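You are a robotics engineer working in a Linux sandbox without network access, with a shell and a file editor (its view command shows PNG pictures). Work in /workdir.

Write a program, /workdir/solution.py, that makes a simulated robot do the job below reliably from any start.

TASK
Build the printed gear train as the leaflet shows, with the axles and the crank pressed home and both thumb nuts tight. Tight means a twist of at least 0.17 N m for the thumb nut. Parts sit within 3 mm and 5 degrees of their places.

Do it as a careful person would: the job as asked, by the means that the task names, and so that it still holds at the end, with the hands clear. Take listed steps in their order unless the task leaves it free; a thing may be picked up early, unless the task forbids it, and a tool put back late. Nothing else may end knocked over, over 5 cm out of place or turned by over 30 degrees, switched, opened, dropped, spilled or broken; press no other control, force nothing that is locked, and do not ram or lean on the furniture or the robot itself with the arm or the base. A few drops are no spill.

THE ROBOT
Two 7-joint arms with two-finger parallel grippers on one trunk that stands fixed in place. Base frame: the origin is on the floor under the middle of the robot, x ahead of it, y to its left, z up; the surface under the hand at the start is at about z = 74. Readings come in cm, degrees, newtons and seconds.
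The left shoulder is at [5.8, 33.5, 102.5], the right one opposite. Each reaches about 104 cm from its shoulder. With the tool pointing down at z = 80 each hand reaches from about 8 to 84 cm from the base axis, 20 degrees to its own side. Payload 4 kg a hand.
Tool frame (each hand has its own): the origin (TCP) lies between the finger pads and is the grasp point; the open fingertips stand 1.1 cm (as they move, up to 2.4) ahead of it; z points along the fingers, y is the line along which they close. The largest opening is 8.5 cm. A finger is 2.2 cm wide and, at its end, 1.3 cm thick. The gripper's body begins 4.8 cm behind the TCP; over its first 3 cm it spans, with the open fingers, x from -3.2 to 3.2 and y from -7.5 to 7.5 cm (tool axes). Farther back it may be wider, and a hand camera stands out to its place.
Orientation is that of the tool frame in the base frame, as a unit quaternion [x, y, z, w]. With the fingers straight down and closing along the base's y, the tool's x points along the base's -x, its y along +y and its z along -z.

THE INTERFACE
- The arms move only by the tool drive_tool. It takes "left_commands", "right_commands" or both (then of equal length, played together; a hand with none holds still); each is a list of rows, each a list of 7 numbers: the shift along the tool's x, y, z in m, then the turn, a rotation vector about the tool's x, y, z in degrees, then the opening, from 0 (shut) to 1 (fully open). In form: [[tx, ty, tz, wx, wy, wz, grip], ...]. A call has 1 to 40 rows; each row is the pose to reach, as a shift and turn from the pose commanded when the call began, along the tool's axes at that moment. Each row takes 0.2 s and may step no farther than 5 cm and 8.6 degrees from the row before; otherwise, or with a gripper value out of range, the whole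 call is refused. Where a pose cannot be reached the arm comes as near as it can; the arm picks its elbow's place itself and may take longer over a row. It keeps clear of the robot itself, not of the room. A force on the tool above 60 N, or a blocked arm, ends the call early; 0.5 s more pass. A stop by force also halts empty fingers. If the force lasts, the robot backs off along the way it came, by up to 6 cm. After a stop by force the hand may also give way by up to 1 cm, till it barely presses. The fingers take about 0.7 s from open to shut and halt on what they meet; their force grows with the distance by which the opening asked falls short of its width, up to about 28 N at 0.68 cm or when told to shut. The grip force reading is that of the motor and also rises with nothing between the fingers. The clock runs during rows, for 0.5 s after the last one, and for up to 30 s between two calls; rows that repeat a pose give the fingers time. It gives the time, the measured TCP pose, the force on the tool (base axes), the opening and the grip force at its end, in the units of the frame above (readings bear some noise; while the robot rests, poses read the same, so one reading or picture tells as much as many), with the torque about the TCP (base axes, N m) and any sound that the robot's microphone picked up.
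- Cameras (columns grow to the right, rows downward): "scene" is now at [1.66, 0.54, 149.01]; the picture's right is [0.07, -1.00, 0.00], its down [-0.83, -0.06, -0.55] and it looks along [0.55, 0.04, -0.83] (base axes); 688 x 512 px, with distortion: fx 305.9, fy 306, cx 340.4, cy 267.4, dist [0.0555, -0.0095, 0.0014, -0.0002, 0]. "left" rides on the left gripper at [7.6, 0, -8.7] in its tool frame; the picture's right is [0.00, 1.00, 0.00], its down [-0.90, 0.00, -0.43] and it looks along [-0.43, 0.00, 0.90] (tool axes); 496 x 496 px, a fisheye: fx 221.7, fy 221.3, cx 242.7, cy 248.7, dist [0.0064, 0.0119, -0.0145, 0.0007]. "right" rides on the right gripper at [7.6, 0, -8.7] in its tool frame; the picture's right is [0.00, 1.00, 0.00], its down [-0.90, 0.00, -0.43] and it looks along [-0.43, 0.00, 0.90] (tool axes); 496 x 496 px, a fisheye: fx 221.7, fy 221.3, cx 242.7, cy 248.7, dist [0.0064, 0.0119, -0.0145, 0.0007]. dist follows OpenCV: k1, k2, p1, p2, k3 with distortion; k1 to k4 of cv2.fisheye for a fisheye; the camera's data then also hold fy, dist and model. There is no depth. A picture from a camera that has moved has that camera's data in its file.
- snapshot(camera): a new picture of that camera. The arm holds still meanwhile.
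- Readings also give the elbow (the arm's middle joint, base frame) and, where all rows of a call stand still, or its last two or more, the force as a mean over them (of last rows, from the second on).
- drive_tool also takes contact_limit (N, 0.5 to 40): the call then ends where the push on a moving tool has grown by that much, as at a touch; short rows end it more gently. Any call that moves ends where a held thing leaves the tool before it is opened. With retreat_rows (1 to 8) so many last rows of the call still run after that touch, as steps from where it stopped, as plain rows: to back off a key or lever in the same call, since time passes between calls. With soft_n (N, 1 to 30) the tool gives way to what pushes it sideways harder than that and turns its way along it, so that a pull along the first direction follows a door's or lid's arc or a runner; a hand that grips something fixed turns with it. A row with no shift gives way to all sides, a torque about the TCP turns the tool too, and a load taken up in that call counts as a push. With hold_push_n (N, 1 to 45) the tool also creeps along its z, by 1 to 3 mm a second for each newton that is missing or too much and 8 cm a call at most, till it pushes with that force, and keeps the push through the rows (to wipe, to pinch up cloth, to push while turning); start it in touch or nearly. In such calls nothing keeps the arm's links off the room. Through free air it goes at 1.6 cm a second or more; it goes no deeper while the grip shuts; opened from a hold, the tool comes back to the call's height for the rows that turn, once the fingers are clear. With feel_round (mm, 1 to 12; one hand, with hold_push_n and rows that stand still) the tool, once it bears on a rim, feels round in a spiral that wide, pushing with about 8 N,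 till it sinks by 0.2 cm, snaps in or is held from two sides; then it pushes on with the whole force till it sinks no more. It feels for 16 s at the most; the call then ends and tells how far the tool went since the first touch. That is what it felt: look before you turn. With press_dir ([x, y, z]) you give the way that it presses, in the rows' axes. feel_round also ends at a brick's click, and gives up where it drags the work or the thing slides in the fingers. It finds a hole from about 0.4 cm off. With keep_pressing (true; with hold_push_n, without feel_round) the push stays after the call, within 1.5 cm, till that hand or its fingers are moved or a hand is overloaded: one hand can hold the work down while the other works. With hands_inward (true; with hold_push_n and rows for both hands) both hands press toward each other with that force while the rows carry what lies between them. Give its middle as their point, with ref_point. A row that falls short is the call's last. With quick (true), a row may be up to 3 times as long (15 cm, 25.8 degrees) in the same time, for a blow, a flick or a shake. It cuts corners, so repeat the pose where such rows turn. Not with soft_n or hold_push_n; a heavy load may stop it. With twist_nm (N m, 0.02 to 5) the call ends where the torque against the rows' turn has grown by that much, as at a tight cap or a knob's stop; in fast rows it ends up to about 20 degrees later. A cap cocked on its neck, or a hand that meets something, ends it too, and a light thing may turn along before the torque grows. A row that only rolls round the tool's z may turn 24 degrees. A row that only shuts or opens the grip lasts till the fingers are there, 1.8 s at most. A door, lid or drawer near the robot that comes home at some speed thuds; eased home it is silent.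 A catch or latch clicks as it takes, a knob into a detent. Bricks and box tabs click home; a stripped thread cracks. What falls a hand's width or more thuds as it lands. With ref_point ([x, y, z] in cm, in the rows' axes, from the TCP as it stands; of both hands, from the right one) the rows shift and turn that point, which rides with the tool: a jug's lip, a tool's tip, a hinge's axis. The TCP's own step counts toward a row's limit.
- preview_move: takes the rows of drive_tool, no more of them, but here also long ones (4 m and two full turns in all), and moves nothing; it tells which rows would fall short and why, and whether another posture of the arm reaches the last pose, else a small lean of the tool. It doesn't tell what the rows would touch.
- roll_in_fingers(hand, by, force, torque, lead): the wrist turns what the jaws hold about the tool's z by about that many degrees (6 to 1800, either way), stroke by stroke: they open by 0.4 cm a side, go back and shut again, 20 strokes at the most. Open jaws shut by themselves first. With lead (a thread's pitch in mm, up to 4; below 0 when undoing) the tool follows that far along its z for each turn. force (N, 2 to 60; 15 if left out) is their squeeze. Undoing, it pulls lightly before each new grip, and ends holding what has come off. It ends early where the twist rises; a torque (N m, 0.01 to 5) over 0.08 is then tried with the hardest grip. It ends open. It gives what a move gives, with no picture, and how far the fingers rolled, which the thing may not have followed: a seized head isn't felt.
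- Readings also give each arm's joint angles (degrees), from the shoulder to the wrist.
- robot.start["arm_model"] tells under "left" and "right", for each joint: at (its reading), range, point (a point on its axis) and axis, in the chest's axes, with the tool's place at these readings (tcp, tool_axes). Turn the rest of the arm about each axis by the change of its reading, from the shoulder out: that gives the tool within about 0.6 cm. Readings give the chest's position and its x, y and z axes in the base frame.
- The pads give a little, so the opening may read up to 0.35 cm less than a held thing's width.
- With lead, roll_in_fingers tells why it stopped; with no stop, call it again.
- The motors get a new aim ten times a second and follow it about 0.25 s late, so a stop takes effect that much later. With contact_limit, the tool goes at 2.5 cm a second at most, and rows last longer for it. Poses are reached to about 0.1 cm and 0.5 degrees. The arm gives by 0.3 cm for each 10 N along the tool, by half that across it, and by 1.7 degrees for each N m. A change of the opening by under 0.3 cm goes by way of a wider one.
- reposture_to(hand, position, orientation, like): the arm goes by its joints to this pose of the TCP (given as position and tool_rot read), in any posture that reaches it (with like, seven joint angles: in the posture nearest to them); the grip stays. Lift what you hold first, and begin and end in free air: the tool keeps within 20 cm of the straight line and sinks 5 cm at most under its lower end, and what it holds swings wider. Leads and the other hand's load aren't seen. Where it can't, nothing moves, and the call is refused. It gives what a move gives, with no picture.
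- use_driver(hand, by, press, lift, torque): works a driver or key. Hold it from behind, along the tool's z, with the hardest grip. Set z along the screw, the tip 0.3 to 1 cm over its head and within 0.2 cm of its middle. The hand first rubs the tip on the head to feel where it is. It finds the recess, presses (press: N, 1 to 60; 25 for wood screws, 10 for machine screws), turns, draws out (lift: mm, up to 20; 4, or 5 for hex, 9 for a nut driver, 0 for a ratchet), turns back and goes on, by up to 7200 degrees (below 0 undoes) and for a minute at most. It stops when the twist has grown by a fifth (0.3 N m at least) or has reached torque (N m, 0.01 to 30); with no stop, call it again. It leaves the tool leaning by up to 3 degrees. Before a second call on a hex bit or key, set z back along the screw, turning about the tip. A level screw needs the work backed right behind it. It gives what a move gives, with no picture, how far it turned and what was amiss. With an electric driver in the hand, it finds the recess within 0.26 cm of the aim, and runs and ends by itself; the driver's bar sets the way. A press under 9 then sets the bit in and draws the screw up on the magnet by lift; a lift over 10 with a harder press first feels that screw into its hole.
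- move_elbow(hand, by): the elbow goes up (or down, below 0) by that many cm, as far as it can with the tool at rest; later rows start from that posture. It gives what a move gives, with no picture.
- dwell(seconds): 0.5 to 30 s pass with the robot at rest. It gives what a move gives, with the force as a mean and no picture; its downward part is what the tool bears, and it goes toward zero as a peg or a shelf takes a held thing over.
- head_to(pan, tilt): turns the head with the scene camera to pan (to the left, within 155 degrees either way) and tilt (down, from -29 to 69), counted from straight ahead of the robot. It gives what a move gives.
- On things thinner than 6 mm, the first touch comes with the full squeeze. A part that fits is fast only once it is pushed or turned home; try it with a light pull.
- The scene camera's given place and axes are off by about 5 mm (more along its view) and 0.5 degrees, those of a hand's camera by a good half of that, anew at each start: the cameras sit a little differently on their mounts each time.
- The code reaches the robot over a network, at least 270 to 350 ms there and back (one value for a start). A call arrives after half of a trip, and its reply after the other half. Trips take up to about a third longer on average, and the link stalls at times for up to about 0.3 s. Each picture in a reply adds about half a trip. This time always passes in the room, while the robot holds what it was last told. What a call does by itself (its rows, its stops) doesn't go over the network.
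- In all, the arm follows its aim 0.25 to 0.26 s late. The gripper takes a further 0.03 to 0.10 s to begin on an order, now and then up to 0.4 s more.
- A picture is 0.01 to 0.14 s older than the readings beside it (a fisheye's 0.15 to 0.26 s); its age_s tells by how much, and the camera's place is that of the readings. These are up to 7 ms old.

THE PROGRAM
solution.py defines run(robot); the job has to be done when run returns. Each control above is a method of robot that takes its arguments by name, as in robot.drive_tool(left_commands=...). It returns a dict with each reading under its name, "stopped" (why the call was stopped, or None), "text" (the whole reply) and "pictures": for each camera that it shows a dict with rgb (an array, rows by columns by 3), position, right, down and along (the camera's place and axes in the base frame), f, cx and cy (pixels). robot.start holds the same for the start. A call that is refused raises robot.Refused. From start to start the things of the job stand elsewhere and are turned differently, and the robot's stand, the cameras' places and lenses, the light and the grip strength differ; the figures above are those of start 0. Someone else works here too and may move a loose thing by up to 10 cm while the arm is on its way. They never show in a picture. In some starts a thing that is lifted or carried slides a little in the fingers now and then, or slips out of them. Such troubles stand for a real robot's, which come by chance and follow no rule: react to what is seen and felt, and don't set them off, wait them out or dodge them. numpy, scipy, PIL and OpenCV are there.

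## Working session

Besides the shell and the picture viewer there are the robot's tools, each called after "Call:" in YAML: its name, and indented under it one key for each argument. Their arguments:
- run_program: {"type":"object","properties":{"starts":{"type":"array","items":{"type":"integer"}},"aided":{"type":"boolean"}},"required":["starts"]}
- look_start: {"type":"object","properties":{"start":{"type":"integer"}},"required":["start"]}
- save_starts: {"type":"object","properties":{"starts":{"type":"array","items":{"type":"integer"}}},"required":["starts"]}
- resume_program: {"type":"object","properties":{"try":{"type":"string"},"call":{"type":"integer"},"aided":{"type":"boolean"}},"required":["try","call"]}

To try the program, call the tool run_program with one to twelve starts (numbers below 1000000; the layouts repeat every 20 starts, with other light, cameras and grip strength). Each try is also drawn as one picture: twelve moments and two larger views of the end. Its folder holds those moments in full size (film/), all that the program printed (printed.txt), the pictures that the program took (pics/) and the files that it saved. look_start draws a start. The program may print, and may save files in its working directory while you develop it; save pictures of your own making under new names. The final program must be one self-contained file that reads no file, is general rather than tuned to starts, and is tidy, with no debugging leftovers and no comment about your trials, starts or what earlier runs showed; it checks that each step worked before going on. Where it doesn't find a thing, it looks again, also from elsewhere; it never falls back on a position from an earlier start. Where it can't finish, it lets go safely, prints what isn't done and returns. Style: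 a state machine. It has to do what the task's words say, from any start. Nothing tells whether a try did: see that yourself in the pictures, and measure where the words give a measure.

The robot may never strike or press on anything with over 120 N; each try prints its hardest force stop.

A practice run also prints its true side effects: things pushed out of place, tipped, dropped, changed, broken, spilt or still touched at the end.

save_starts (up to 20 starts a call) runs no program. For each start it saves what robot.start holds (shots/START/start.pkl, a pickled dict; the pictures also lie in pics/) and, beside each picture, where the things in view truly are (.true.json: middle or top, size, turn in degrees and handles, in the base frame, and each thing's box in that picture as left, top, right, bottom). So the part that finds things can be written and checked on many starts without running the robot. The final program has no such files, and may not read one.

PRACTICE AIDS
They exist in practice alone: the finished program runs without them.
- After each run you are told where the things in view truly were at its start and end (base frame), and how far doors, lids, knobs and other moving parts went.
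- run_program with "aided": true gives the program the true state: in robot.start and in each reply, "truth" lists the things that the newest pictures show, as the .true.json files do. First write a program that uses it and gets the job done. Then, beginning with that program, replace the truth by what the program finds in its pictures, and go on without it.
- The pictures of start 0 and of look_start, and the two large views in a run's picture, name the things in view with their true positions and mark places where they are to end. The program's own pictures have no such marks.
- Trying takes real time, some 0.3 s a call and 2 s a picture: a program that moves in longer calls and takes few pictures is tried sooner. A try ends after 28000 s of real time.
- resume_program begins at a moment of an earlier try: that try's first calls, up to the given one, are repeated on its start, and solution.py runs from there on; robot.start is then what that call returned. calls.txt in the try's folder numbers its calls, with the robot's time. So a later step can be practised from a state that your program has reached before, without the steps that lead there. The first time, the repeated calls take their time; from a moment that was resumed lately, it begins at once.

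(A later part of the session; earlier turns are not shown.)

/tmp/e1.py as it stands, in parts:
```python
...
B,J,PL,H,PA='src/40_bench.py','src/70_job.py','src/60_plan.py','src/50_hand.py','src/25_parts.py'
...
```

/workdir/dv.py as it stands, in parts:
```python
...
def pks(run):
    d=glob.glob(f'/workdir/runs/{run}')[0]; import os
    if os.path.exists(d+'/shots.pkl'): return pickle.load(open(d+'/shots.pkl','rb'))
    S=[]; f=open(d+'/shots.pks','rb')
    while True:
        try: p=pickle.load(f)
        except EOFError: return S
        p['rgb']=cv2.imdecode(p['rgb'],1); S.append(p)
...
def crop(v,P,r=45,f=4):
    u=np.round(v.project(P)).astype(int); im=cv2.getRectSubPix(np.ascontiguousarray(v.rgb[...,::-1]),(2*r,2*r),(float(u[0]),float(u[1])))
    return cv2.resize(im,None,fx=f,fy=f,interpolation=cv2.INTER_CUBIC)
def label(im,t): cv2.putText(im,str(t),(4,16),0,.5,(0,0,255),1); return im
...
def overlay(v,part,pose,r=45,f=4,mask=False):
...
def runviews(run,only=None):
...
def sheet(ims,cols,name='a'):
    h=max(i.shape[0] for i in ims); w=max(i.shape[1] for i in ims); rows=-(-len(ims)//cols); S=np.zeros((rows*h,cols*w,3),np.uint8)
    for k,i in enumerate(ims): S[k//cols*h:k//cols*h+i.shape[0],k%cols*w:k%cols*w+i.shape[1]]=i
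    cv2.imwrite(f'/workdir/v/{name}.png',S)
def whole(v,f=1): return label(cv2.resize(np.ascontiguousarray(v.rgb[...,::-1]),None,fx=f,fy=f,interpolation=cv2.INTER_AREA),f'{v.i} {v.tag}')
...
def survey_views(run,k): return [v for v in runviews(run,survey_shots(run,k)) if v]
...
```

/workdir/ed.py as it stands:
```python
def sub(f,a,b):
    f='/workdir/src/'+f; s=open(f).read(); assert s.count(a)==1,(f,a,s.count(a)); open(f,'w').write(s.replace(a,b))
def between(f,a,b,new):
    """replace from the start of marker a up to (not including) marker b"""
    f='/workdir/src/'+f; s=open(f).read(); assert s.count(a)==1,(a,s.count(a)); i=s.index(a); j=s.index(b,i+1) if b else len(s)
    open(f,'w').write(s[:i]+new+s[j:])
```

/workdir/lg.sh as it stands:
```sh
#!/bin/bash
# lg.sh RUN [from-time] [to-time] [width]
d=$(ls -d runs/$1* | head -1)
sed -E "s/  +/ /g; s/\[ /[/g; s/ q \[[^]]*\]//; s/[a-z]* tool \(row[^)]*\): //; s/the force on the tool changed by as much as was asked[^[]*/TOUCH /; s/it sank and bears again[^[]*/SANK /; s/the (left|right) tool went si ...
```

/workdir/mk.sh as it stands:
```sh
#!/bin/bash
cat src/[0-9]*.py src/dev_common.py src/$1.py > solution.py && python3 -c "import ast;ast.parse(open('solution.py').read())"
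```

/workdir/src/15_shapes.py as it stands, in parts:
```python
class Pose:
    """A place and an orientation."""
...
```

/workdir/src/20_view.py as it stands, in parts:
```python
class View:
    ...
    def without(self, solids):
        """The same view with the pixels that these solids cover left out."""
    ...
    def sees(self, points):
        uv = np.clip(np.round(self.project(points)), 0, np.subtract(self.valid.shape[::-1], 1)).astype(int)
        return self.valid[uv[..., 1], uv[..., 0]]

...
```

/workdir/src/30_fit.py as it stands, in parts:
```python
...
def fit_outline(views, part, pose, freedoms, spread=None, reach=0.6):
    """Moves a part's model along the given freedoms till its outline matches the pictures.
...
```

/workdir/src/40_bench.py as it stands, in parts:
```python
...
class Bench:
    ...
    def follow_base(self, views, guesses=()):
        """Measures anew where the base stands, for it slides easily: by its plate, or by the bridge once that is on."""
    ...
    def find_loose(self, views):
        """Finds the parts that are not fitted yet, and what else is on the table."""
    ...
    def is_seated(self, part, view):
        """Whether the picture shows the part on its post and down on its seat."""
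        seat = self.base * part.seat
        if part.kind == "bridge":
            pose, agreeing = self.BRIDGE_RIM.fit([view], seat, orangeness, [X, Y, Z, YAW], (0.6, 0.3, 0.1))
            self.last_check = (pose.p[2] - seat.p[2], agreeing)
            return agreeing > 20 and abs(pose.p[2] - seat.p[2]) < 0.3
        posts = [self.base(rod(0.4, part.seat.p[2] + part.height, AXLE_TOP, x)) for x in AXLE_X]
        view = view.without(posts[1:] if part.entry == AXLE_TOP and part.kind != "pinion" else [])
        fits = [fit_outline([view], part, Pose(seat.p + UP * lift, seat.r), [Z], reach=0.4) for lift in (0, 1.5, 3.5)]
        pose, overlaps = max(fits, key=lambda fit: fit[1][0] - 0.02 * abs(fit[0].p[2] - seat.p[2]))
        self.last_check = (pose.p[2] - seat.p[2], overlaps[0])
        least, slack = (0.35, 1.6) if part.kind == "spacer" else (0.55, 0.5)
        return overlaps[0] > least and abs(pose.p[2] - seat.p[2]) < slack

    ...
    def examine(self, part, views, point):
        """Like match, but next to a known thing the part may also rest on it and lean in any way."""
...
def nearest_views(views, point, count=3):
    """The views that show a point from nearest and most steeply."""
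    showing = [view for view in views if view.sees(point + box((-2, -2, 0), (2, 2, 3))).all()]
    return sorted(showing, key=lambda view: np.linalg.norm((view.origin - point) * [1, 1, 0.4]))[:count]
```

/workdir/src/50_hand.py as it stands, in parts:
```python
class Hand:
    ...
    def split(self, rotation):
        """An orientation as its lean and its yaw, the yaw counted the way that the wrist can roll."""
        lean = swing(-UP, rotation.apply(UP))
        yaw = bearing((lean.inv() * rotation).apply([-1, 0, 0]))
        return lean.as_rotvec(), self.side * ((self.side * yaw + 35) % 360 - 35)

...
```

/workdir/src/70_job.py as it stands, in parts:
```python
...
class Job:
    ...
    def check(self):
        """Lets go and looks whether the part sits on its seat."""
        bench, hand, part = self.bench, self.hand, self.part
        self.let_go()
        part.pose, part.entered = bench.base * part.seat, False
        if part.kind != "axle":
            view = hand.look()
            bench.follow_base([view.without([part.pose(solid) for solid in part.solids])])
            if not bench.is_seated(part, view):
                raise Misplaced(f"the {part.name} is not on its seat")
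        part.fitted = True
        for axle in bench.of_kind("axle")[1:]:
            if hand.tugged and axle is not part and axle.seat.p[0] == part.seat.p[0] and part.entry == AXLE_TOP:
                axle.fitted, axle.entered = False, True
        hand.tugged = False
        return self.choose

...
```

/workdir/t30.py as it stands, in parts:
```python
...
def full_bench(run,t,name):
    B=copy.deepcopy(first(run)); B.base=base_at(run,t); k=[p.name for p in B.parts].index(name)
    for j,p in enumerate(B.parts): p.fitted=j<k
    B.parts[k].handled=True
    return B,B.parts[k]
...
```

```bash
cd /workdir; sed -i "s#'src/#'#g" /tmp/e1.py; python3 /tmp/e1.py; python3 t30.py | grep examine; cat > t31.py <<'E'
from t30 import *
for s,t in ((98,2035.9),(82,2108.5),(82,2355.4),(92,2672.5),(93,2651.7)):
    run=f'020_start{s}'; S=pks(run); i=[k for k,p in enumerate(S) if abs(p['t']-t)<0.2][0]
    v=runviews(run,[i])[i]; B,part=full_bench(run,t,v.tag.split(' ',1)[1]); b=B.base
    try: B.follow_base([v.without([(B.base*part.seat)(so) for so in part.solids])]); print(s,B.base.p-b.p,B.base.yaw-b.yaw, B.is_seated(part,v), B.last_check)
    except Trouble as e: print(s,e)
run='020_start80'; V=survey_views(run,2); B,part=full_bench(run,400,'green spacer'); part.last_place=np.array([41,-19,80.]); B.find_loose(V); print(part.pose(part.middle),part.pose.tilt,part.score)
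E
python3 t31.py
```

```text
examine [51.36 -6.59 75.79] 26.18094026062469 0.9192082623461869 ([51.4, -6.6, 75.7], 18)
examine [51.03 -6.56 75.76] 25.589866062060377 0.919831228387833 ([51.1, -6.6, 75.7], 18)
examine [50.72 -6.69 75.73] 24.121834574913265 0.9253719803566268 ([50.8, -6.7, 75.7], 18)
98 the base is not where it wasTraceback (most recent call last):
  File "/workdir/t31.py", line 4, in <module>
    v=runviews(run,[i])[i]; B,part=full_bench(run,t,v.tag.split(' ',1)[1]); b=B.base
                                   ~~~~~~~~~~^^^^^^^^^^^^^^^^^^^^^^^^^^^^^
  File "/workdir/t30.py", line 7, in full_bench
    B=copy.deepcopy(first(run)); B.base=base_at(run,t); k=[p.name for p in B.parts].index(name)
                    ~~~~~^^^^^
  File "/workdir/t30.py", line 5, in first
    B=Bench(); B.base=base_at(run,130); B.find_loose(survey_views(run,0)); return B
                      ~~~~~~~^^^^^^^^^
  File "/workdir/dv.py", line 70, in base_at
    L=[l for l in open(glob.glob(f'/workdir/runs/{run}*')[0]+'/log.txt') if ' base [' in l and 'held' in l and float(l.split()[0])<t][-1]
      ~~~~~~~~~~~~~~~~~~~~~~~~~~~~~~~~~~~~~~~~~~~~~~~~~~~~~~~~~~~~~~~~~~~~~~~~~~~~~~~~~~~~~~~~~~~~~~~~~~~~~~~~~~~~~~~~~~~~~~~~~~~~~~~^^^^
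IndexError: list index out of range
```

```bash
cd /workdir; python3 - <<'E'
from ed import *
sub('70_job.py','''            bench.follow_base([view.without([part.pose(solid) for solid in part.solids])])
''','''            with suppress(Lost):
                bench.follow_base([view.without([part.pose(solid) for solid in part.solids])])
''')
E
sed -i 's/base_at(run,130)/base_at(run,200)/' t30.py; sed -i 's/try: B.follow_base/try:\n        with suppress(Lost): B.follow_base/; s/); print(s,B.base.p-b.p/)\n        print(s,B.base.p-b.p/' t31.py; python3 t31.py
```

```text
98 [0. 0. 0.] 0.0 True (np.float64(-0.08866093161762478), 0.7795497185741088)
82 [-0.05  0.    0.  ] -0.17072879515372108 False (np.float64(4.105104129491409), 0.8169070512820513)
82 [ 0.01 -0.    0.  ] -0.03667209072338551 False (np.float64(4.71977783884914), 0.9009047824213701)
92 [0. 0. 0.] 0.0 True (np.float64(-0.4843025671898573), 0.8842315369261478)
93 [0. 0. 0.] 0.0 True (np.float64(-0.030329569474730533), 0.8175473579262214)
[ 41.47 -18.07  76.29] 85.0587892108219 0.7609554032150824
```

```bash
cd /workdir; python3 - <<'E'
from ed import *
sub('40_bench.py','return overlaps[0] > least and abs(pose.p[2] - seat.p[2]) < slack','return overlaps[0] > least and -max(slack, 0.9) < pose.p[2] - seat.p[2] < slack')
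E
cat > t31.py <<'E'
from t30 import *
run='020_start80'; V=survey_views(run,2); B,part=full_bench(run,400,'green spacer'); pt=np.array([41.47,-18.07,76.29])
for VV in (V[:4],V[:6],nearest_views(V,pt,4)):
    pose,o=B.examine(part,VV,pt); print(pose(part.middle),pose.tilt,o)
    f,o=fit_outline(VV,part,Pose(pt-part.middle),[X,Y,Z],reach=.5); print('  up',f(part.middle),np.round(o,2))
ims=[]
for v in V[:5]: ims+=[overlay(v,part,pose,30,5,True)]
for v in V[:5]: ims+=[overlay(v,part,f,30,5)]
sheet(ims,5)
E
python3 t31.py
```

```text
[ 41.45 -18.09  76.32] 83.03007425989746 0.8226118083324643
  up [ 41.46 -18.08  76.3 ] [0.72 0.67 0.74 0.8 ]
[ 41.47 -18.07  76.33] 83.85861696475305 0.788559108446251
  up [ 41.46 -18.07  76.31] [0.72 0.67 0.76 0.79 0.69 0.74]
[ 41.46 -18.06  76.27] 82.46152332137325 0.8091195886923986
  up [ 41.46 -18.07  76.28] [0.8  0.74 0.75 0.72]
```

View /workdir/v/a.png

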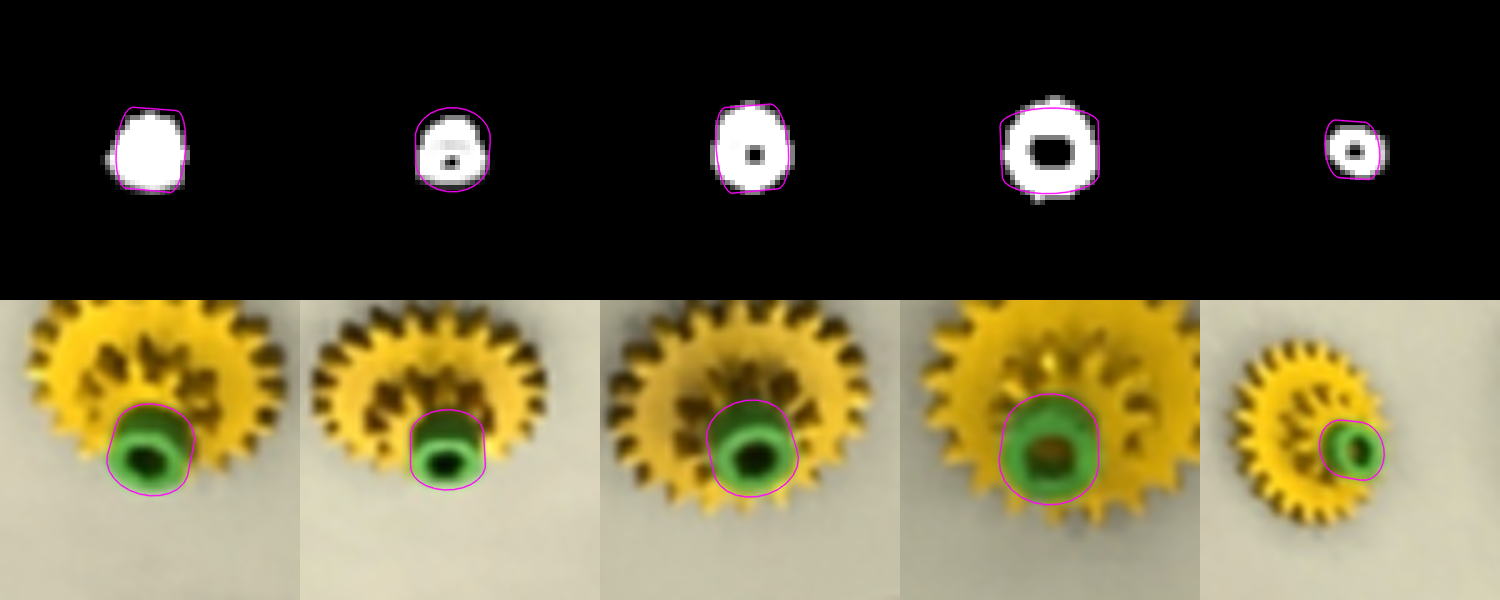

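```bash
cd /workdir; mkdir -p bak/src_021; cp src/*.py bak/src_021/; ./mk.sh dev_run; python3 -c "import solution"; python3 -m pyflakes solution.py 2>/dev/null | head
```

```text
(no output)
```

Call:
run_program:
  starts: [100,101,104,106,108,110,111,114,117,118,119,113]
  aided: false

```text
start 100: the program ran to its end; ended at 1410 s after 504 calls; force stops 0; side effects: none; picture: runs/021_start100/film.png
truly, at the start (base frame, cm): gear train base middle [42.8, 4.7, 77.9], turned -90.0 degrees; bridge pillar middle [64.8, 26.0, 75.9], turned -136.0 degrees; bridge pillar middle [50.4, 19.0, 75.9], turned 145.0 degrees; drive pinion middle [46.1, 36.4, 77.0], turned -116.0 degrees; double gear middle [41.1, -18.1, 74.9], turned 62.0 degrees; double gear middle [47.3, 27.4, 74.9], turned 69.0 degrees; gear spacer middle [40.9, -25.9, 74.4], turned 161.0 degrees; double gear middle [57.2, -28.8, 74.9], turned 100.0 degrees; gear spacer middle [39.3, 25.4, 74.9], turned 86.0 degrees; output gear middle [56.8, 27.5, 74.5], turned 66.0 degrees; gear spacer middle [50.4, -19.4, 75.3], turned 162.0 degrees; gear bridge middle [64.1, 3.6, 75.9], turned -91.0 degrees; steel axle middle [59.1, 16.7, 77.4], turned 89.0 degrees; steel axle middle [59.1, 13.1, 77.4], turned 89.0 degrees; steel axle middle [59.0, 9.5, 77.4], turned 89.0 degrees; steel axle middle [59.0, 5.9, 77.4], turned 89.0 degrees
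truly, at the end (base frame, cm): gear train base middle [42.8, 4.7, 77.9], turned -90.0 degrees; bridge pillar middle [64.8, 26.0, 75.9], turned -136.0 degrees; bridge pillar middle [50.4, 19.0, 75.9], turned 145.0 degrees; drive pinion middle [46.1, 36.4, 77.0], turned -116.0 degrees; double gear middle [41.1, -18.1, 74.9], turned 62.0 degrees; double gear middle [47.3, 27.4, 74.9], turned 69.0 degrees; gear spacer middle [40.9, -25.9, 74.4], turned 161.0 degrees; double gear middle [57.2, -28.8, 74.9], turned 100.0 degrees; gear spacer middle [39.3, 25.4, 74.9], turned 86.0 degrees; output gear middle [56.8, 27.5, 74.5], turned 66.0 degrees; gear spacer middle [50.4, -19.4, 75.3], turned 162.0 degrees; gear bridge middle [64.1, 3.6, 75.9], turned -90.0 degrees; steel axle middle [57.9, 16.6, 78.4], turned 81.0 degrees; steel axle middle [59.0, 13.1, 77.4], turned 90.0 degrees; steel axle middle [59.0, 9.5, 77.4], turned 90.0 degrees; steel axle middle [59.0, 5.9, 77.4], turned 90.0 degrees
131s offer Setback: a part slipped out of the left hand.
263s find_fallen_axle Setback: axle 1 does not lie where it was taken to be.
344s choose Setback: the axle 1 is nowhere to be seen.
447s choose Setback: the axle 1 is nowhere to be seen.
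551s choose Setback: the axle 1 is nowhere to be seen.
655s choose Setback: the axle 1 is nowhere to be seen.
758s choose Setback: the axle 1 is nowhere to be seen.
861s choose Setback: the axle 1 is nowhere to be seen.
963s choose Setback: the axle 1 is nowhere to be seen.
1066s choose Setback: the axle 1 is nowhere to be seen.
1169s choose Setback: the axle 1 is nowhere to be seen.
1272s choose Setback: the axle 1 is nowhere to be seen.
1374s choose Setback: the axle 1 is nowhere to be seen.
Not done: axle 1, axle 2, axle 3, axle 4, axle 5, green spacer, blue spacer, purple spacer, pinion, yellow gear, green gear, blue gear, output gear, pillar 1, pillar 2, bridge, thumb nut 1, thumb nut 2, crank

start 101: the program ran to its end; ended at 1414 s after 443 calls; force stops 0; side effects: none; picture: runs/021_start101/film.png
truly, at the start (base frame, cm): gear train base middle [35.3, 7.8, 77.9], turned -79.0 degrees; bridge pillar middle [54.9, -20.2, 75.9], turned 15.0 degrees; bridge pillar middle [32.2, -16.4, 75.9], turned -46.0 degrees; drive pinion middle [30.2, 32.9, 77.0], turned -113.0 degrees; double gear middle [32.2, -25.1, 74.9], turned 144.0 degrees; double gear middle [52.8, 41.1, 74.9], turned 177.0 degrees; gear spacer middle [44.8, -28.0, 74.4], turned 0.0 degrees; double gear middle [44.9, -20.1, 74.9], turned -96.0 degrees; gear spacer middle [36.2, 26.1, 74.9], turned -1.0 degrees; output gear middle [45.1, 30.6, 74.5], turned 108.0 degrees; gear spacer middle [68.4, -14.6, 75.3], turned -104.0 degrees; gear bridge middle [53.0, 5.8, 75.9], turned -94.0 degrees; steel axle middle [48.8, 19.1, 77.4], turned 86.0 degrees; steel axle middle [48.5, 15.5, 77.4], turned 86.0 degrees; steel axle middle [48.3, 11.9, 77.4], turned 86.0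 degrees; steel axle middle [48.1, 8.3, 77.4], turned 86.0 degrees
truly, at the end (base frame, cm): gear train base middle [35.2, 7.7, 77.9], turned -78.0 degrees; bridge pillar middle [37.6, -4.0, 77.9], turned 27.0 degrees; bridge pillar middle [32.8, 19.5, 77.9], turned -4.0 degrees; drive pinion middle [33.7, 15.1, 79.0], turned -159.0 degrees; double gear middle [34.4, 11.4, 76.9], turned 159.0 degrees; double gear middle [35.2, 7.8, 77.8], turned -178.0 degrees; double gear middle [35.9, 4.1, 78.7], turned -84.0 degrees; output gear middle [36.7, 0.4, 79.2], turned 104.0 degrees; gear bridge middle [35.1, 7.7, 80.2], turned -79.0 degrees; steel axle middle [33.7, 15.1, 77.9], turned 95.0 degrees; steel axle middle [34.4, 11.4, 77.9], turned 98.0 degrees; steel axle middle [35.2, 7.7, 77.9], turned 97.0 degrees; steel axle middle [35.9, 4.1, 77.9], turned 116.0 degrees; steel axle middle [36.7, 0.4, 77.9], turned 113.0 degrees; thumb nut middle [32.8, 19.5, 81.2], turned 131.0 degrees; thumb nut middle [37.6, -4.0, 81.2], turned -139.0 degrees
The gear train is built.

start 104: the program ran to its end; ended at 1384 s after 429 calls; force stops 0; side effects: none; picture: runs/021_start104/film.png
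truly, at the start (base frame, cm): gear train base middle [36.6, 18.9, 77.9], turned -83.0 degrees; bridge pillar middle [54.1, -10.4, 74.8], turned -178.0 degrees; bridge pillar middle [56.3, -20.5, 75.9], turned -111.0 degrees; drive pinion middle [51.2, 36.8, 77.0], turned -48.0 degrees; double gear middle [35.4, -11.0, 74.9], turned -142.0 degrees; double gear middle [52.8, 44.6, 74.9], turned -141.0 degrees; gear spacer middle [29.9, -0.3, 74.4], turned 4.0 degrees; double gear middle [45.7, -20.7, 74.9], turned -91.0 degrees; gear spacer middle [60.9, 26.0, 74.9], turned 66.0 degrees; output gear middle [34.8, 41.2, 74.5], turned -24.0 degrees; gear spacer middle [37.9, -2.6, 75.3], turned -167.0 degrees; gear bridge middle [54.5, 8.7, 75.9], turned -90.0 degrees; steel axle middle [49.3, 21.7, 77.4], turned 90.0 degrees; steel axle middle [49.3, 18.1, 77.4], turned 90.0 degrees; steel axle middle [49.4, 14.5, 77.4], turned 90.0 degrees; steel axle middle [49.4, 10.9, 77.4], turned 90.0 degrees
truly, at the end (base frame, cm): gear train base middle [36.5, 18.9, 77.9], turned -83.0 degrees; bridge pillar middle [35.1, 30.8, 77.9], turned 141.0 degrees; bridge pillar middle [37.9, 7.0, 77.9], turned -104.0 degrees; drive pinion middle [35.7, 26.3, 79.0], turned -56.0 degrees; double gear middle [36.1, 22.6, 76.9], turned -96.0 degrees; double gear middle [36.5, 18.9, 77.8], turned -151.0 degrees; double gear middle [37.0, 15.1, 78.7], turned -84.0 degrees; output gear middle [37.4, 11.4, 79.2], turned -12.0 degrees; gear bridge middle [36.5, 18.8, 80.2], turned -83.0 degrees; steel axle middle [36.1, 22.6, 77.9], turned 97.0 degrees; steel axle middle [36.5, 18.9, 77.9], turned 97.0 degrees; steel axle middle [37.0, 15.1, 77.9], turned 101.0 degrees; steel axle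 middle [37.4, 11.4, 77.9], turned 127.0 degrees; thumb nut middle [35.1, 30.8, 81.2], turned 154.0 degrees; thumb nut middle [38.0, 6.9, 81.2], turned -152.0 degrees; hand crank middle [35.8, 25.0, 82.8], turned -84.0 degrees
604s check Setback: the output gear is not on its seat.
The gear train is built.

start 106: the program ran to its end; ended at 1645 s after 549 calls; force stops 0; side effects: none; picture: runs/021_start106/film.png
truly, at the start (base frame, cm): gear train base middle [53.5, -11.9, 77.9], turned -96.0 degrees; bridge pillar middle [45.2, -14.0, 75.9], turned 72.0 degrees; bridge pillar middle [75.3, -4.4, 75.9], turned -130.0 degrees; drive pinion middle [43.3, -8.2, 77.0], turned 107.0 degrees; double gear middle [45.8, -34.3, 74.9], turned 162.0 degrees; double gear middle [47.7, 20.9, 74.9], turned 29.0 degrees; gear spacer middle [61.1, -35.7, 74.4], turned -61.0 degrees; double gear middle [48.9, -42.6, 74.9], turned 73.0 degrees; gear spacer middle [58.9, 6.2, 74.9], turned 124.0 degrees; output gear middle [63.3, 25.6, 74.5], turned -87.0 degrees; gear spacer middle [41.5, -46.8, 75.3], turned 157.0 degrees; gear bridge middle [69.8, -7.9, 75.9], turned -92.0 degrees; steel axle middle [65.0, 5.2, 77.4], turned 88.0 degrees; steel axle middle [64.9, 1.6, 77.4], turned 88.0 degrees; steel axle middle [64.8, -2.0, 77.4], turned 88.0 degrees; steel axle middle [64.7, -5.6, 77.4], turned 88.0 degrees
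truly, at the end (base frame, cm): gear train base middle [53.4, -11.8, 77.9], turned -96.0 degrees; bridge pillar middle [52.0, -23.8, 77.9], turned 65.0 degrees; bridge pillar middle [54.8, 0.1, 77.9], turned -62.0 degrees; drive pinion middle [54.2, -4.4, 79.0], turned 82.0 degrees; double gear middle [53.8, -8.1, 76.9], turned 174.0 degrees; double gear middle [53.4, -11.8, 77.8], turned 20.0 degrees; double gear middle [53.0, -15.6, 78.7], turned 79.0 degrees; output gear middle [52.6, -19.3, 79.2], turned -130.0 degrees; gear spacer middle [52.6, -19.3, 77.3], turned 165.0 degrees; gear bridge middle [53.4, -11.8, 80.2], turned -96.0 degrees; steel axle middle [54.2, -4.4, 77.9], turned 82.0 degrees; steel axle middle [53.8, -8.1, 77.9], turned 82.0 degrees; steel axle middle [53.4, -11.8, 77.9], turned 90.0 degrees; steel axle middle [53.0, -15.6, 77.9], turned 73.0 degrees; steel axle middle [52.6, -19.3, 77.9], turned 84.0 degrees; thumb nut middle [54.8, 0.1, 81.2], turned -108.0 degrees
676s offer Setback: a part slipped out of the left hand.
The gear train is built.

start 108: the program ran to its end; ended at 1271 s after 406 calls; force stops 0; side effects: none; picture: runs/021_start108/film.png
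truly, at the start (base frame, cm): gear train base middle [46.1, -3.7, 77.9], turned -91.0 degrees; bridge pillar middle [69.5, 8.2, 75.9], turned -13.0 degrees; bridge pillar middle [36.5, 3.9, 75.9], turned 89.0 degrees; drive pinion middle [59.7, 19.8, 77.0], turned 31.0 degrees; double gear middle [62.9, -28.7, 74.9], turned -6.0 degrees; double gear middle [49.2, 18.8, 74.9], turned -146.0 degrees; double gear middle [47.2, -32.9, 74.9], turned 28.0 degrees; gear spacer middle [72.2, 15.2, 74.9], turned -84.0 degrees; output gear middle [55.2, 27.6, 74.5], turned -179.0 degrees; gear spacer middle [43.6, -22.0, 75.3], turned 2.0 degrees; gear bridge middle [63.9, -7.0, 75.9], turned -90.0 degrees; steel axle middle [58.8, 6.0, 77.4], turned 90.0 degrees; steel axle middle [58.8, 2.4, 77.4], turned 90.0 degrees; steel axle middle [58.8, -1.2, 77.4], turned 90.0 degrees; steel axle middle [58.8, -4.8, 77.4], turned 90.0 degrees; steel axle middle [58.8, -8.4, 77.4], turned 90.0 degrees
truly, at the end (base frame, cm): gear train base middle [46.1, -3.7, 77.9], turned -91.0 degrees; bridge pillar middle [46.3, 8.3, 77.9], turned -14.0 degrees; bridge pillar middle [45.9, -15.7, 77.9], turned 75.0 degrees; drive pinion middle [46.2, 3.9, 79.0], turned 35.0 degrees; double gear middle [46.1, 0.1, 76.9], turned -11.0 degrees; double gear middle [46.1, -3.7, 77.8], turned -149.0 degrees; double gear middle [46.0, -7.4, 78.7], turned 48.0 degrees; output gear middle [45.9, -11.2, 79.2], turned -179.0 degrees; gear bridge middle [46.0, -3.6, 80.2], turned -91.0 degrees; steel axle middle [46.1, 0.1, 77.9], turned 104.0 degrees; steel axle middle [46.1, -3.7, 77.9], turned 75.0 degrees; steel axle middle [46.0, -7.4, 77.9], turned 90.0 degrees; steel axle middle [45.9,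 -11.2, 77.9], turned 90.0 degrees; thumb nut middle [46.3, 8.3, 81.2], turned 98.0 degrees; thumb nut middle [45.9, -15.7, 81.2], turned -133.0 degrees; hand crank middle [46.2, 2.6, 82.8], turned -89.0 degrees
The gear train is built.

start 110: the program ran to its end; ended at 1625 s after 517 calls; force stops 0; side effects: none; picture: runs/021_start110/film.png
truly, at the start (base frame, cm): gear train base middle [30.1, 4.3, 77.9], turned -95.0 degrees; bridge pillar middle [29.0, -17.6, 75.9], turned 24.0 degrees; bridge pillar middle [38.2, 5.6, 75.9], turned -171.0 degrees; drive pinion middle [30.7, 22.6, 77.0], turned 156.0 degrees; double gear middle [47.0, -27.0, 74.9], turned 95.0 degrees; double gear middle [26.4, 30.1, 74.9], turned -12.0 degrees; gear spacer middle [26.1, -21.7, 74.4], turned 78.0 degrees; double gear middle [33.6, -27.6, 74.9], turned -46.0 degrees; gear spacer middle [56.3, 5.9, 74.9], turned -65.0 degrees; output gear middle [37.7, 30.5, 74.5], turned -74.0 degrees; gear spacer middle [34.2, -13.8, 75.3], turned -76.0 degrees; gear bridge middle [50.3, 4.0, 75.9], turned -94.0 degrees; steel axle middle [46.2, 17.4, 77.4], turned 86.0 degrees; steel axle middle [45.9, 13.8, 77.4], turned 86.0 degrees; steel axle middle [45.7, 10.2, 77.4], turned 86.0 degrees; steel axle middle [45.4, 6.6, 77.4], turned 86.0 degrees
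truly, at the end (base frame, cm): gear train base middle [29.9, 4.3, 77.9], turned -95.0 degrees; bridge pillar middle [31.0, 16.3, 77.9], turned -160.0 degrees; drive pinion middle [30.6, 11.8, 79.0], turned 145.0 degrees; double gear middle [30.3, 8.1, 76.9], turned 92.0 degrees; double gear middle [29.9, 4.3, 77.8], turned -98.0 degrees; double gear middle [29.6, 0.6, 78.7], turned -59.0 degrees; output gear middle [29.3, -3.2, 79.2], turned -96.0 degrees; gear bridge middle [29.9, 4.3, 80.2], turned -95.0 degrees; steel axle middle [30.2, 8.1, 77.9], turned 80.0 degrees; steel axle middle [29.9, 4.3, 77.9], turned 96.0 degrees; steel axle middle [29.6, 0.6, 77.9], turned 96.0 degrees; steel axle middle [29.3, -3.1, 77.9], turned 97.0 degrees; thumb nut middle [30.9, 16.3, 81.2], turned -133.0 degrees; thumb nut middle [28.9, -7.6, 81.2], turned 131.0 degrees; hand crank middle [30.5, 10.6, 82.8], turned -95.0 degrees; linear bearing middle [52.0, -47.1, 75.5], turned -90.0 degrees
350s find_standing Setback: the purple spacer has moved.
718s check Setback: the output gear is not on its seat.
972s lay_bridge Setback: the bridge does not go down over the axles.
The gear train is built.

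start 111: the program ran to its end; ended at 1894 s after 835 calls; force stops 0; side effects: none; picture: runs/021_start111/film.png
truly, at the start (base frame, cm): gear train base middle [36.0, -7.0, 77.9], turned -90.0 degrees; bridge pillar middle [46.5, -27.2, 75.9], turned 84.0 degrees; bridge pillar middle [43.0, -25.0, 75.9], turned -111.0 degrees; drive pinion middle [59.3, 16.5, 77.0], turned -161.0 degrees; double gear middle [33.9, -27.5, 74.9], turned 104.0 degrees; double gear middle [33.0, 15.6, 74.9], turned -61.0 degrees; gear spacer middle [54.3, -39.9, 74.4], turned 47.0 degrees; double gear middle [30.2, -36.1, 74.9], turned -170.0 degrees; gear spacer middle [28.9, 4.1, 74.9], turned -111.0 degrees; output gear middle [39.8, 28.1, 74.5], turned -2.0 degrees; gear spacer middle [43.3, -14.2, 75.3], turned -146.0 degrees; gear bridge middle [53.9, -7.0, 75.9], turned -90.0 degrees; steel axle middle [48.8, 6.0, 77.4], turned 90.0 degrees; steel axle middle [48.8, 2.4, 77.4], turned 90.0 degrees; steel axle middle [48.8, -1.2, 77.4], turned 90.0 degrees; steel axle middle [48.8, -4.8, 77.4], turned 90.0 degrees
truly, at the end (base frame, cm): gear train base middle [36.0, -7.0, 77.9], turned -90.0 degrees; bridge pillar middle [36.0, -19.0, 77.9], turned 84.0 degrees; bridge pillar middle [36.0, 5.0, 77.9], turned -141.0 degrees; drive pinion middle [36.0, 0.5, 79.0], turned -161.0 degrees; double gear middle [36.0, -3.2, 76.9], turned 109.0 degrees; double gear middle [36.0, -7.0, 77.8], turned -46.0 degrees; double gear middle [36.0, -10.8, 78.7], turned -113.0 degrees; output gear middle [36.0, -14.5, 79.2], turned -7.0 degrees; gear bridge middle [36.0, -7.0, 80.2], turned -90.0 degrees; steel axle middle [36.0, -14.5, 77.9], turned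 75.0 degrees; thumb nut middle [65.7, 8.2, 74.6], turned 70.0 degrees; thumb nut middle [41.9, -29.4, 74.6], turned 164.0 degrees; hand crank middle [44.9, -1.3, 75.7], turned -80.0 degrees; filter housing middle [42.5, 44.9, 75.9], turned -90.0 degrees; steel ball middle [51.4, 52.5, 75.5], turned -90.0 degrees; filter lid middle [42.5, 37.0, 74.7], turned 90.0 degrees
671s check Setback: the output gear is not on its seat.
914s lay_bridge Setback: the bridge does not go down over the axles.
993s find_standing Setback: the thumb nut 1 has moved.
1065s find_standing Setback: the thumb nut 1 has moved.
1139s find_standing Setback: the thumb nut 1 has moved.
1214s find_standing Setback: the thumb nut 1 has moved.
1286s find_standing Setback: the thumb nut 1 has moved.
1359s find_standing Setback: the thumb nut 1 has moved.
1435s find_standing Setback: the thumb nut 1 has moved.
1511s find_standing Setback: the thumb nut 1 has moved.
1586s find_standing Setback: the thumb nut 1 has moved.
1662s find_standing Setback: the thumb nut 1 has moved.
1737s find_standing Setback: the thumb nut 1 has moved.
1813s find_standing Setback: the thumb nut 1 has moved.
1889s find_standing Setback: the thumb nut 1 has moved.
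Not done: thumb nut 1, thumb nut 2, crank

start 114: the program ran to its end; ended at 1460 s after 491 calls; force stops 0; side effects: none; picture: runs/021_start114/film.png
truly, at the start (base frame, cm): gear train base middle [46.6, -0.7, 77.9], turned -89.0 degrees; bridge pillar middle [62.6, -16.8, 75.9], turned 170.0 degrees; bridge pillar middle [61.7, -21.0, 75.9], turned 103.0 degrees; drive pinion middle [45.2, 42.0, 77.0], turned -57.0 degrees; double gear middle [40.4, -21.9, 74.9], turned -122.0 degrees; double gear middle [48.6, 24.4, 74.9], turned 6.0 degrees; gear spacer middle [72.1, -12.7, 74.4], turned 67.0 degrees; double gear middle [53.5, -28.1, 74.9], turned -128.0 degrees; gear spacer middle [42.8, 24.8, 74.9], turned 178.0 degrees; output gear middle [60.1, 28.0, 74.5], turned -69.0 degrees; gear spacer middle [57.0, -18.5, 75.3], turned 37.0 degrees; gear bridge middle [63.9, 3.0, 75.9], turned -90.0 degrees; steel axle middle [58.8, 16.0, 77.4], turned 90.0 degrees; steel axle middle [58.8, 12.4, 77.4], turned 90.0 degrees; steel axle middle [58.8, 8.8, 77.4], turned 90.0 degrees; steel axle middle [58.8, 5.2, 77.4], turned 90.0 degrees
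truly, at the end (base frame, cm): gear train base middle [46.6, -0.7, 77.9], turned -89.0 degrees; bridge pillar middle [46.3, 11.3, 77.9], turned 171.0 degrees; bridge pillar middle [46.7, -12.6, 77.9], turned 103.0 degrees; drive pinion middle [46.4, 6.8, 79.0], turned -79.0 degrees; double gear middle [46.5, 3.1, 76.9], turned -111.0 degrees; double gear middle [46.5, -0.7, 77.8], turned 10.0 degrees; double gear middle [46.6, -4.4, 78.7], turned -119.0 degrees; output gear middle [46.7, -8.2, 79.2], turned -76.0 degrees; gear spacer middle [46.7, -8.2, 77.3], turned -23.0 degrees; gear bridge middle [46.6, -0.7, 80.2], turned -89.0 degrees; steel axle middle [46.5, 3.1, 77.9], turned 90.0 degrees; steel axle middle [46.6, -0.7, 77.9], turned 94.0 degrees; steel axle middle [46.6, -4.4, 77.9], turned 91.0 degrees; steel axle middle [46.7, -8.2, 77.9], turned 93.0 degrees; thumb nut middle [46.3, 11.3, 81.2], turned -116.0 degrees; thumb nut middle [46.8, -12.7, 81.2], turned -117.0 degrees
371s find_standing Setback: the purple spacer has moved.
740s check Setback: the output gear is not on its seat.
The gear train is built.

start 117: the program ran to its end; ended at 1381 s after 448 calls; force stops 0; side effects: none; picture: runs/021_start117/film.png
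truly, at the start (base frame, cm): gear train base middle [29.8, -2.4, 77.9], turned 74.0 degrees; bridge pillar middle [37.9, -19.5, 74.8], turned -92.0 degrees; bridge pillar middle [55.5, -18.6, 75.9], turned 155.0 degrees; drive pinion middle [37.3, 19.1, 77.0], turned -90.0 degrees; double gear middle [27.3, -33.2, 74.9], turned -54.0 degrees; double gear middle [50.0, 31.6, 74.9], turned 7.0 degrees; gear spacer middle [55.6, 1.5, 74.4], turned -42.0 degrees; double gear middle [44.9, -31.7, 74.9], turned 156.0 degrees; gear spacer middle [23.3, 14.5, 74.9], turned 105.0 degrees; output gear middle [33.8, 30.8, 74.5], turned 54.0 degrees; gear spacer middle [22.3, -19.8, 75.3], turned -96.0 degrees; gear bridge middle [48.4, -7.1, 75.9], turned -93.0 degrees; steel axle middle [43.9, 6.1, 77.4], turned 87.0 degrees; steel axle middle [43.7, 2.5, 77.4], turned 87.0 degrees; steel axle middle [43.6, -1.1, 77.4], turned 87.0 degrees; steel axle middle [43.4, -4.7, 77.4], turned 87.0 degrees
truly, at the end (base frame, cm): gear train base middle [29.7, -2.3, 77.9], turned 73.0 degrees; bridge pillar middle [26.2, -13.8, 77.9], turned -58.0 degrees; bridge pillar middle [33.1, 9.2, 77.9], turned 138.0 degrees; drive pinion middle [27.6, -9.5, 79.0], turned -106.0 degrees; double gear middle [28.6, -5.9, 76.9], turned 2.0 degrees; double gear middle [29.7, -2.3, 77.8], turned -16.0 degrees; double gear middle [30.8, 1.3, 78.7], turned 154.0 degrees; output gear middle [31.8, 4.9, 79.2], turned 52.0 degrees; gear bridge middle [29.7, -2.3, 80.2], turned 73.0 degrees; steel axle middle [28.6, -5.9, 77.9], turned 86.0 degrees; steel axle middle [29.7, -2.3, 77.9], turned 86.0 degrees; steel axle middle [30.8, 1.3, 77.9], turned 90.0 degrees; steel axle middle [31.8,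 4.9, 77.9], turned 86.0 degrees; thumb nut middle [33.1, 9.2, 81.2], turned -177.0 degrees; thumb nut middle [26.3, -13.8, 81.2], turned 82.0 degrees; hand crank middle [28.0, -8.3, 82.8], turned 72.0 degrees
The gear train is built.

start 118: the program ran to its end; ended at 1385 s after 469 calls; force stops 0; side effects: none; picture: runs/021_start118/film.png
truly, at the start (base frame, cm): gear train base middle [46.6, 0.1, 77.9], turned -99.0 degrees; bridge pillar middle [39.0, -27.3, 75.9], turned -40.0 degrees; bridge pillar middle [72.7, -3.2, 75.9], turned -91.0 degrees; drive pinion middle [42.7, 21.0, 77.0], turned -69.0 degrees; double gear middle [46.7, -25.2, 74.9], turned -77.0 degrees; double gear middle [57.5, 33.6, 74.9], turned 117.0 degrees; gear spacer middle [68.6, -20.7, 74.4], turned -127.0 degrees; double gear middle [54.9, -31.1, 74.9], turned -160.0 degrees; gear spacer middle [52.1, 19.2, 74.9], turned 12.0 degrees; output gear middle [61.2, 21.5, 74.5], turned 126.0 degrees; gear spacer middle [62.4, -22.2, 75.3], turned -31.0 degrees; gear bridge middle [63.9, -2.0, 75.9], turned -90.0 degrees; steel axle middle [58.8, 11.0, 77.4], turned 90.0 degrees; steel axle middle [58.8, 7.4, 77.4], turned 90.0 degrees; steel axle middle [58.8, 3.8, 77.4], turned 90.0 degrees; steel axle middle [58.8, 0.2, 77.4], turned 90.0 degrees
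truly, at the end (base frame, cm): gear train base middle [46.5, 0.1, 77.9], turned -99.0 degrees; bridge pillar middle [44.7, -11.7, 77.9], turned -49.0 degrees; bridge pillar middle [48.3, 12.0, 77.9], turned -55.0 degrees; drive pinion middle [47.6, 7.5, 79.0], turned -72.0 degrees; double gear middle [47.0, 3.9, 76.9], turned -77.0 degrees; double gear middle [46.5, 0.1, 77.8], turned 109.0 degrees; double gear middle [45.9, -3.6, 78.7], turned -168.0 degrees; output gear middle [45.4, -7.3, 79.2], turned 154.0 degrees; gear bridge middle [46.5, 0.1, 80.2], turned -99.0 degrees; steel axle middle [47.6, 7.5, 77.9], turned 81.0 degrees; steel axle middle [47.1, 3.8, 77.9], turned 81.0 degrees; steel axle middle [46.5, 0.1, 77.9], turned 81.0 degrees; steel axle middle [45.9, -3.6, 77.9], turned 82.0 degrees; steel axle middle [45.4, -7.3, 77.9], turned 83.0 degrees; thumb nut middle [48.3, 12.0, 81.2], turned -110.0 degrees; thumb nut middle [44.7, -11.7, 81.2], turned -62.0 degrees
546s find_standing Setback: the blue gear has moved.
The gear train is built.

start 119: the program ran to its end; ended at 1318 s after 445 calls; force stops 0; side effects: none; picture: runs/021_start119/film.png
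truly, at the start (base frame, cm): gear train base middle [52.7, -1.4, 77.9], turned -78.0 degrees; bridge pillar middle [63.3, -32.0, 75.9], turned -170.0 degrees; bridge pillar middle [65.2, -16.7, 74.8], turned 178.0 degrees; drive pinion middle [73.6, 25.8, 77.0], turned 154.0 degrees; double gear middle [51.7, -21.7, 74.9], turned -90.0 degrees; double gear middle [45.6, 19.1, 74.9], turned 106.0 degrees; gear spacer middle [59.0, -20.5, 74.4], turned 177.0 degrees; double gear middle [64.9, -26.1, 74.9], turned -15.0 degrees; gear spacer middle [53.1, 31.5, 74.9], turned -109.0 degrees; output gear middle [55.7, 20.5, 74.5], turned -102.0 degrees; gear spacer middle [67.8, -33.3, 75.3], turned -137.0 degrees; gear bridge middle [71.3, 2.5, 75.9], turned -95.0 degrees; steel axle middle [67.4, 15.9, 77.4], turned 85.0 degrees; steel axle middle [67.1, 12.3, 77.4], turned 85.0 degrees; steel axle middle [66.7, 8.7, 77.4], turned 85.0 degrees; steel axle middle [66.4, 5.2, 77.4], turned 85.0 degrees
truly, at the end (base frame, cm): gear train base middle [52.7, -1.4, 77.9], turned -78.0 degrees; bridge pillar middle [55.1, -13.2, 77.9], turned -143.0 degrees; bridge pillar middle [50.1, 10.3, 77.9], turned -127.0 degrees; drive pinion middle [51.1, 5.9, 79.0], turned 166.0 degrees; double gear middle [51.8, 2.3, 76.9], turned -94.0 degrees; double gear middle [52.7, -1.4, 77.8], turned 130.0 degrees; double gear middle [53.5, -5.1, 78.7], turned -4.0 degrees; output gear middle [54.2, -8.8, 79.2], turned -81.0 degrees; gear spacer middle [54.2, -8.8, 77.3], turned -154.0 degrees; gear bridge middle [52.6, -1.4, 80.2], turned -78.0 degrees; steel axle middle [51.9, 2.3, 77.9], turned 96.0 degrees; steel axle middle [52.7, -1.4, 77.9], turned 101.0 degrees; steel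 axle middle [53.4, -5.1, 77.9], turned 96.0 degrees; steel axle middle [54.2, -8.8, 77.9], turned 97.0 degrees; thumb nut middle [50.2, 10.3, 81.2], turned 139.0 degrees; thumb nut middle [55.1, -13.1, 81.2], turned -156.0 degrees
The gear train is built.

start 113: the program ran to its end; ended at 1329 s after 451 calls; force stops 0; side effects: none; picture: runs/021_start113/film.png
truly, at the start (base frame, cm): gear train base middle [43.5, 2.9, 77.9], turned -97.0 degrees; bridge pillar middle [57.8, -28.0, 75.9], turned 132.0 degrees; bridge pillar middle [31.9, -13.9, 75.9], turned -150.0 degrees; drive pinion middle [47.4, 37.5, 77.0], turned -33.0 degrees; double gear middle [60.4, -20.5, 74.9], turned -61.0 degrees; double gear middle [38.8, 27.4, 74.9], turned 36.0 degrees; gear spacer middle [33.5, -7.6, 74.4], turned -102.0 degrees; double gear middle [42.9, -23.8, 74.9], turned -79.0 degrees; gear spacer middle [49.1, 42.6, 74.9], turned 50.0 degrees; output gear middle [32.5, 5.9, 74.5], turned 6.0 degrees; gear spacer middle [49.0, -18.4, 75.3], turned -116.0 degrees; gear bridge middle [58.9, 3.0, 75.9], turned -90.0 degrees; steel axle middle [53.8, 16.0, 77.4], turned 90.0 degrees; steel axle middle [53.8, 12.4, 77.4], turned 90.0 degrees; steel axle middle [53.8, 8.8, 77.4], turned 90.0 degrees; steel axle middle [53.8, 5.2, 77.4], turned 90.0 degrees
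truly, at the end (base frame, cm): gear train base middle [43.5, 2.9, 77.9], turned -97.0 degrees; bridge pillar middle [42.1, -9.0, 77.9], turned 128.0 degrees; bridge pillar middle [44.9, 14.8, 77.9], turned -127.0 degrees; drive pinion middle [44.4, 10.4, 79.0], turned -52.0 degrees; double gear middle [43.9, 6.6, 76.9], turned -66.0 degrees; double gear middle [43.5, 2.9, 77.8], turned 31.0 degrees; double gear middle [43.1, -0.8, 78.7], turned -87.0 degrees; output gear middle [42.6, -4.5, 79.2], turned 23.0 degrees; gear bridge middle [43.5, 2.9, 80.2], turned -97.0 degrees; steel axle middle [43.5, 2.9, 77.9], turned 84.0 degrees; steel axle middle [43.1, -0.8, 77.9], turned 98.0 degrees; steel axle middle [42.6, -4.5, 77.9], turned 83.0 degrees; thumb nut middle [44.9, 14.8, 81.2], turned -11.0 degrees; thumb nut middle [42.1, -9.0, 81.2], turned 105.0 degrees; hand crank middle [44.3, 9.1, 82.8], turned -98.0 degrees; filter lid middle [47.5, 47.0, 74.7], turned 90.0 degrees
The gear train is built.
```

```bash
cd /workdir; ./lg.sh 021_start100 115 345 170 | grep -v "snap\|^ *[0-9.]* [lr] [0-9]" | grep -v "LOOSE [^a]" | head -30; ./lg.sh 021_start100 120 135 170 | head -12; ./lg.sh 021_start111 975 1066 170 | grep -v "^ *[0-9.]* [lr] [0-9]\|survey" | head -20; cat > t29.py <<'E'
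from t16 import *
run='021_start100'
V=survey_views(run,1); pt=np.array([57.9,16.6,78.4])
ims=[label(crop(v,pt,60,2),v.i) for v in V if v.sees(pt)][:10]
run='021_start111'; S=pks(run); idx=[i for i,p in enumerate(S) if p['tag']=='find_standing thumb nut 1'][:4]
ims+=[label(whole(v,.48),v.i) for v in runviews(run,idx) if v]
sheet(ims,5)
E
python3 t29.py
```

```text
 117.7 found [59.09 16.69 77.4 ] 0.0 0.0 true None
 117.7 == pick axle 1
 128.1 grasp left (0.8, 1.5, 0.0, 90.0, True) 0 True 0.1
 128.1 == offer axle 1
 131.1 !! TROUBLE Slipped a part slipped out of the left hand
 131.1 base [42.79 4.72 74. ] -89.81 true [] held [0. 0. 3.99] [127.28 -127.28 0. ] goal [42.76 12.22 78.94]
 131.1 == recover axle 1
 132.4 == survey axle 1
 209.8 base (array([42.78, 4.73, 74. ]), -89.81) mounts [-0.072 0.201 0.196 0.002 -0.031 -0.055] [0.32 -0.41 0.021 -0.238 0.069 -0.008] [0.03 0.05 0. ]
 209.8 LOOSE axle 1 [46.64 15.46 74.4 ] 90 6 0.46
 209.8 cpu 59.8
 209.8 == choose axle 1
 209.8 == find axle 1
 209.8 == find_fallen_axle axle 1
 262.7 !! TROUBLE Absent axle 1 does not lie where it was taken to be
 262.7 found [46.64 15.46 74.4 ] 90.0 6.4 true None
 262.7 cpu 11.5
 262.7 == recover axle 1
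 275.6 == survey axle 1
 343.5 base (array([42.78, 4.73, 74. ]), -89.83) mounts [-0.072 0.201 0.196 0.002 -0.031 -0.055] [0.32 -0.41 0.021 -0.238 0.069 -0.008] [0.03 0.05 0. ]
 343.5 LOOSE axle 1 -
 343.5 cpu 175.4
 343.5 == choose axle 1
 343.5 !! TROUBLE Lost the axle 1 is nowhere to be seen
 343.5 == recover axle 1
 121.0 l 6 [59.06 16.65 83.9 ] F [-0.3 -0.5 0.3] M [0.03 0.01 -0.03] w 2.17 
 124.6 l 13 {cl: 4} [59.06 16.66 78.5 ] F [0.2 -0.1 0.3] M [0.01 0.01 -0.05] w 2.17 
 126.3 l 2 [59.04 16.69 78.49] F [0. 0. -0.8] M [0.02 0.01 0.02] w 0.76 
 128.1 l 4 {cl: 6} [59.08 16.67 79.85] F [-0.7 0.8 0. ] M [-0.01 0.05 0. ] w 0.76 
 128.1 grasp left (0.8, 1.5, 0.0, 90.0, True) 0 True 0.1
 128.1 == offer axle 1
 131.1 l 14 [49.91 14.05 84.12] F [0.2 -0.4 0.2] M [0.05 0. 0. ] w 0.0 stopped in row 11 (left hand): the held thing left the tool; the commanded pose is now the measured
 131.1 !! TROUBLE Slipped a part slipped out of the left hand
 131.1 base [42.79 4.72 74. ] -89.81 true [] held [0. 0. 3.99] [127.28 -127.28 0. ] goal [42.76 12.22 78.94]
 131.1 == recover axle 1
 132.4 l 2 [49.93 14.16 85.96] F [0.5 0.6 0.5] M [-0.02 0.01 0.02] w 0.0 
 132.4 == survey axle 1
 979.3 GAP lay_bridge bridge 0.14
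 979.3 == check bridge
 982.1 snap 80 right check bridge
 982.1 CHECK bridge [0.16 117. ]
 982.1 == choose bridge
 982.1 == find thumb nut 1
 986.3 == find_standing thumb nut 1
 989.6 snap 81 left find_standing thumb nut 1
 992.6 snap 82 left find_standing thumb nut 1
 992.6 !! TROUBLE Lost the thumb nut 1 has moved
 992.6 found [65.8 8.25 74.6 ] 0.0 0.0 true None
 992.6 == recover thumb nut 1
1047.8 base (array([36.02, -7.14, 74. ]), -90.01) mounts [-0.093 0.138 -0.018 0.321 0.103 0.08] [0.107 0.017 -0.357 0.08 0.177 -0.35] [-0.05 -0.02 0. ]
1047.8 LOOSE thumb nut 1 [65.7 8.19 74.6 ] 0 0 0.88
1047.8 LOOSE thumb nut 2 [41.9 -29.36 74.6 ] 0 0 0.85
1047.8 LOOSE crank [44.97 -0.25 75.2 ] 28 -84 0.86
1047.8 cpu 11.7
1047.8 == choose thumb nut 1
1047.8 == find thumb nut 1
1047.8 == find_standing thumb nut 1
```

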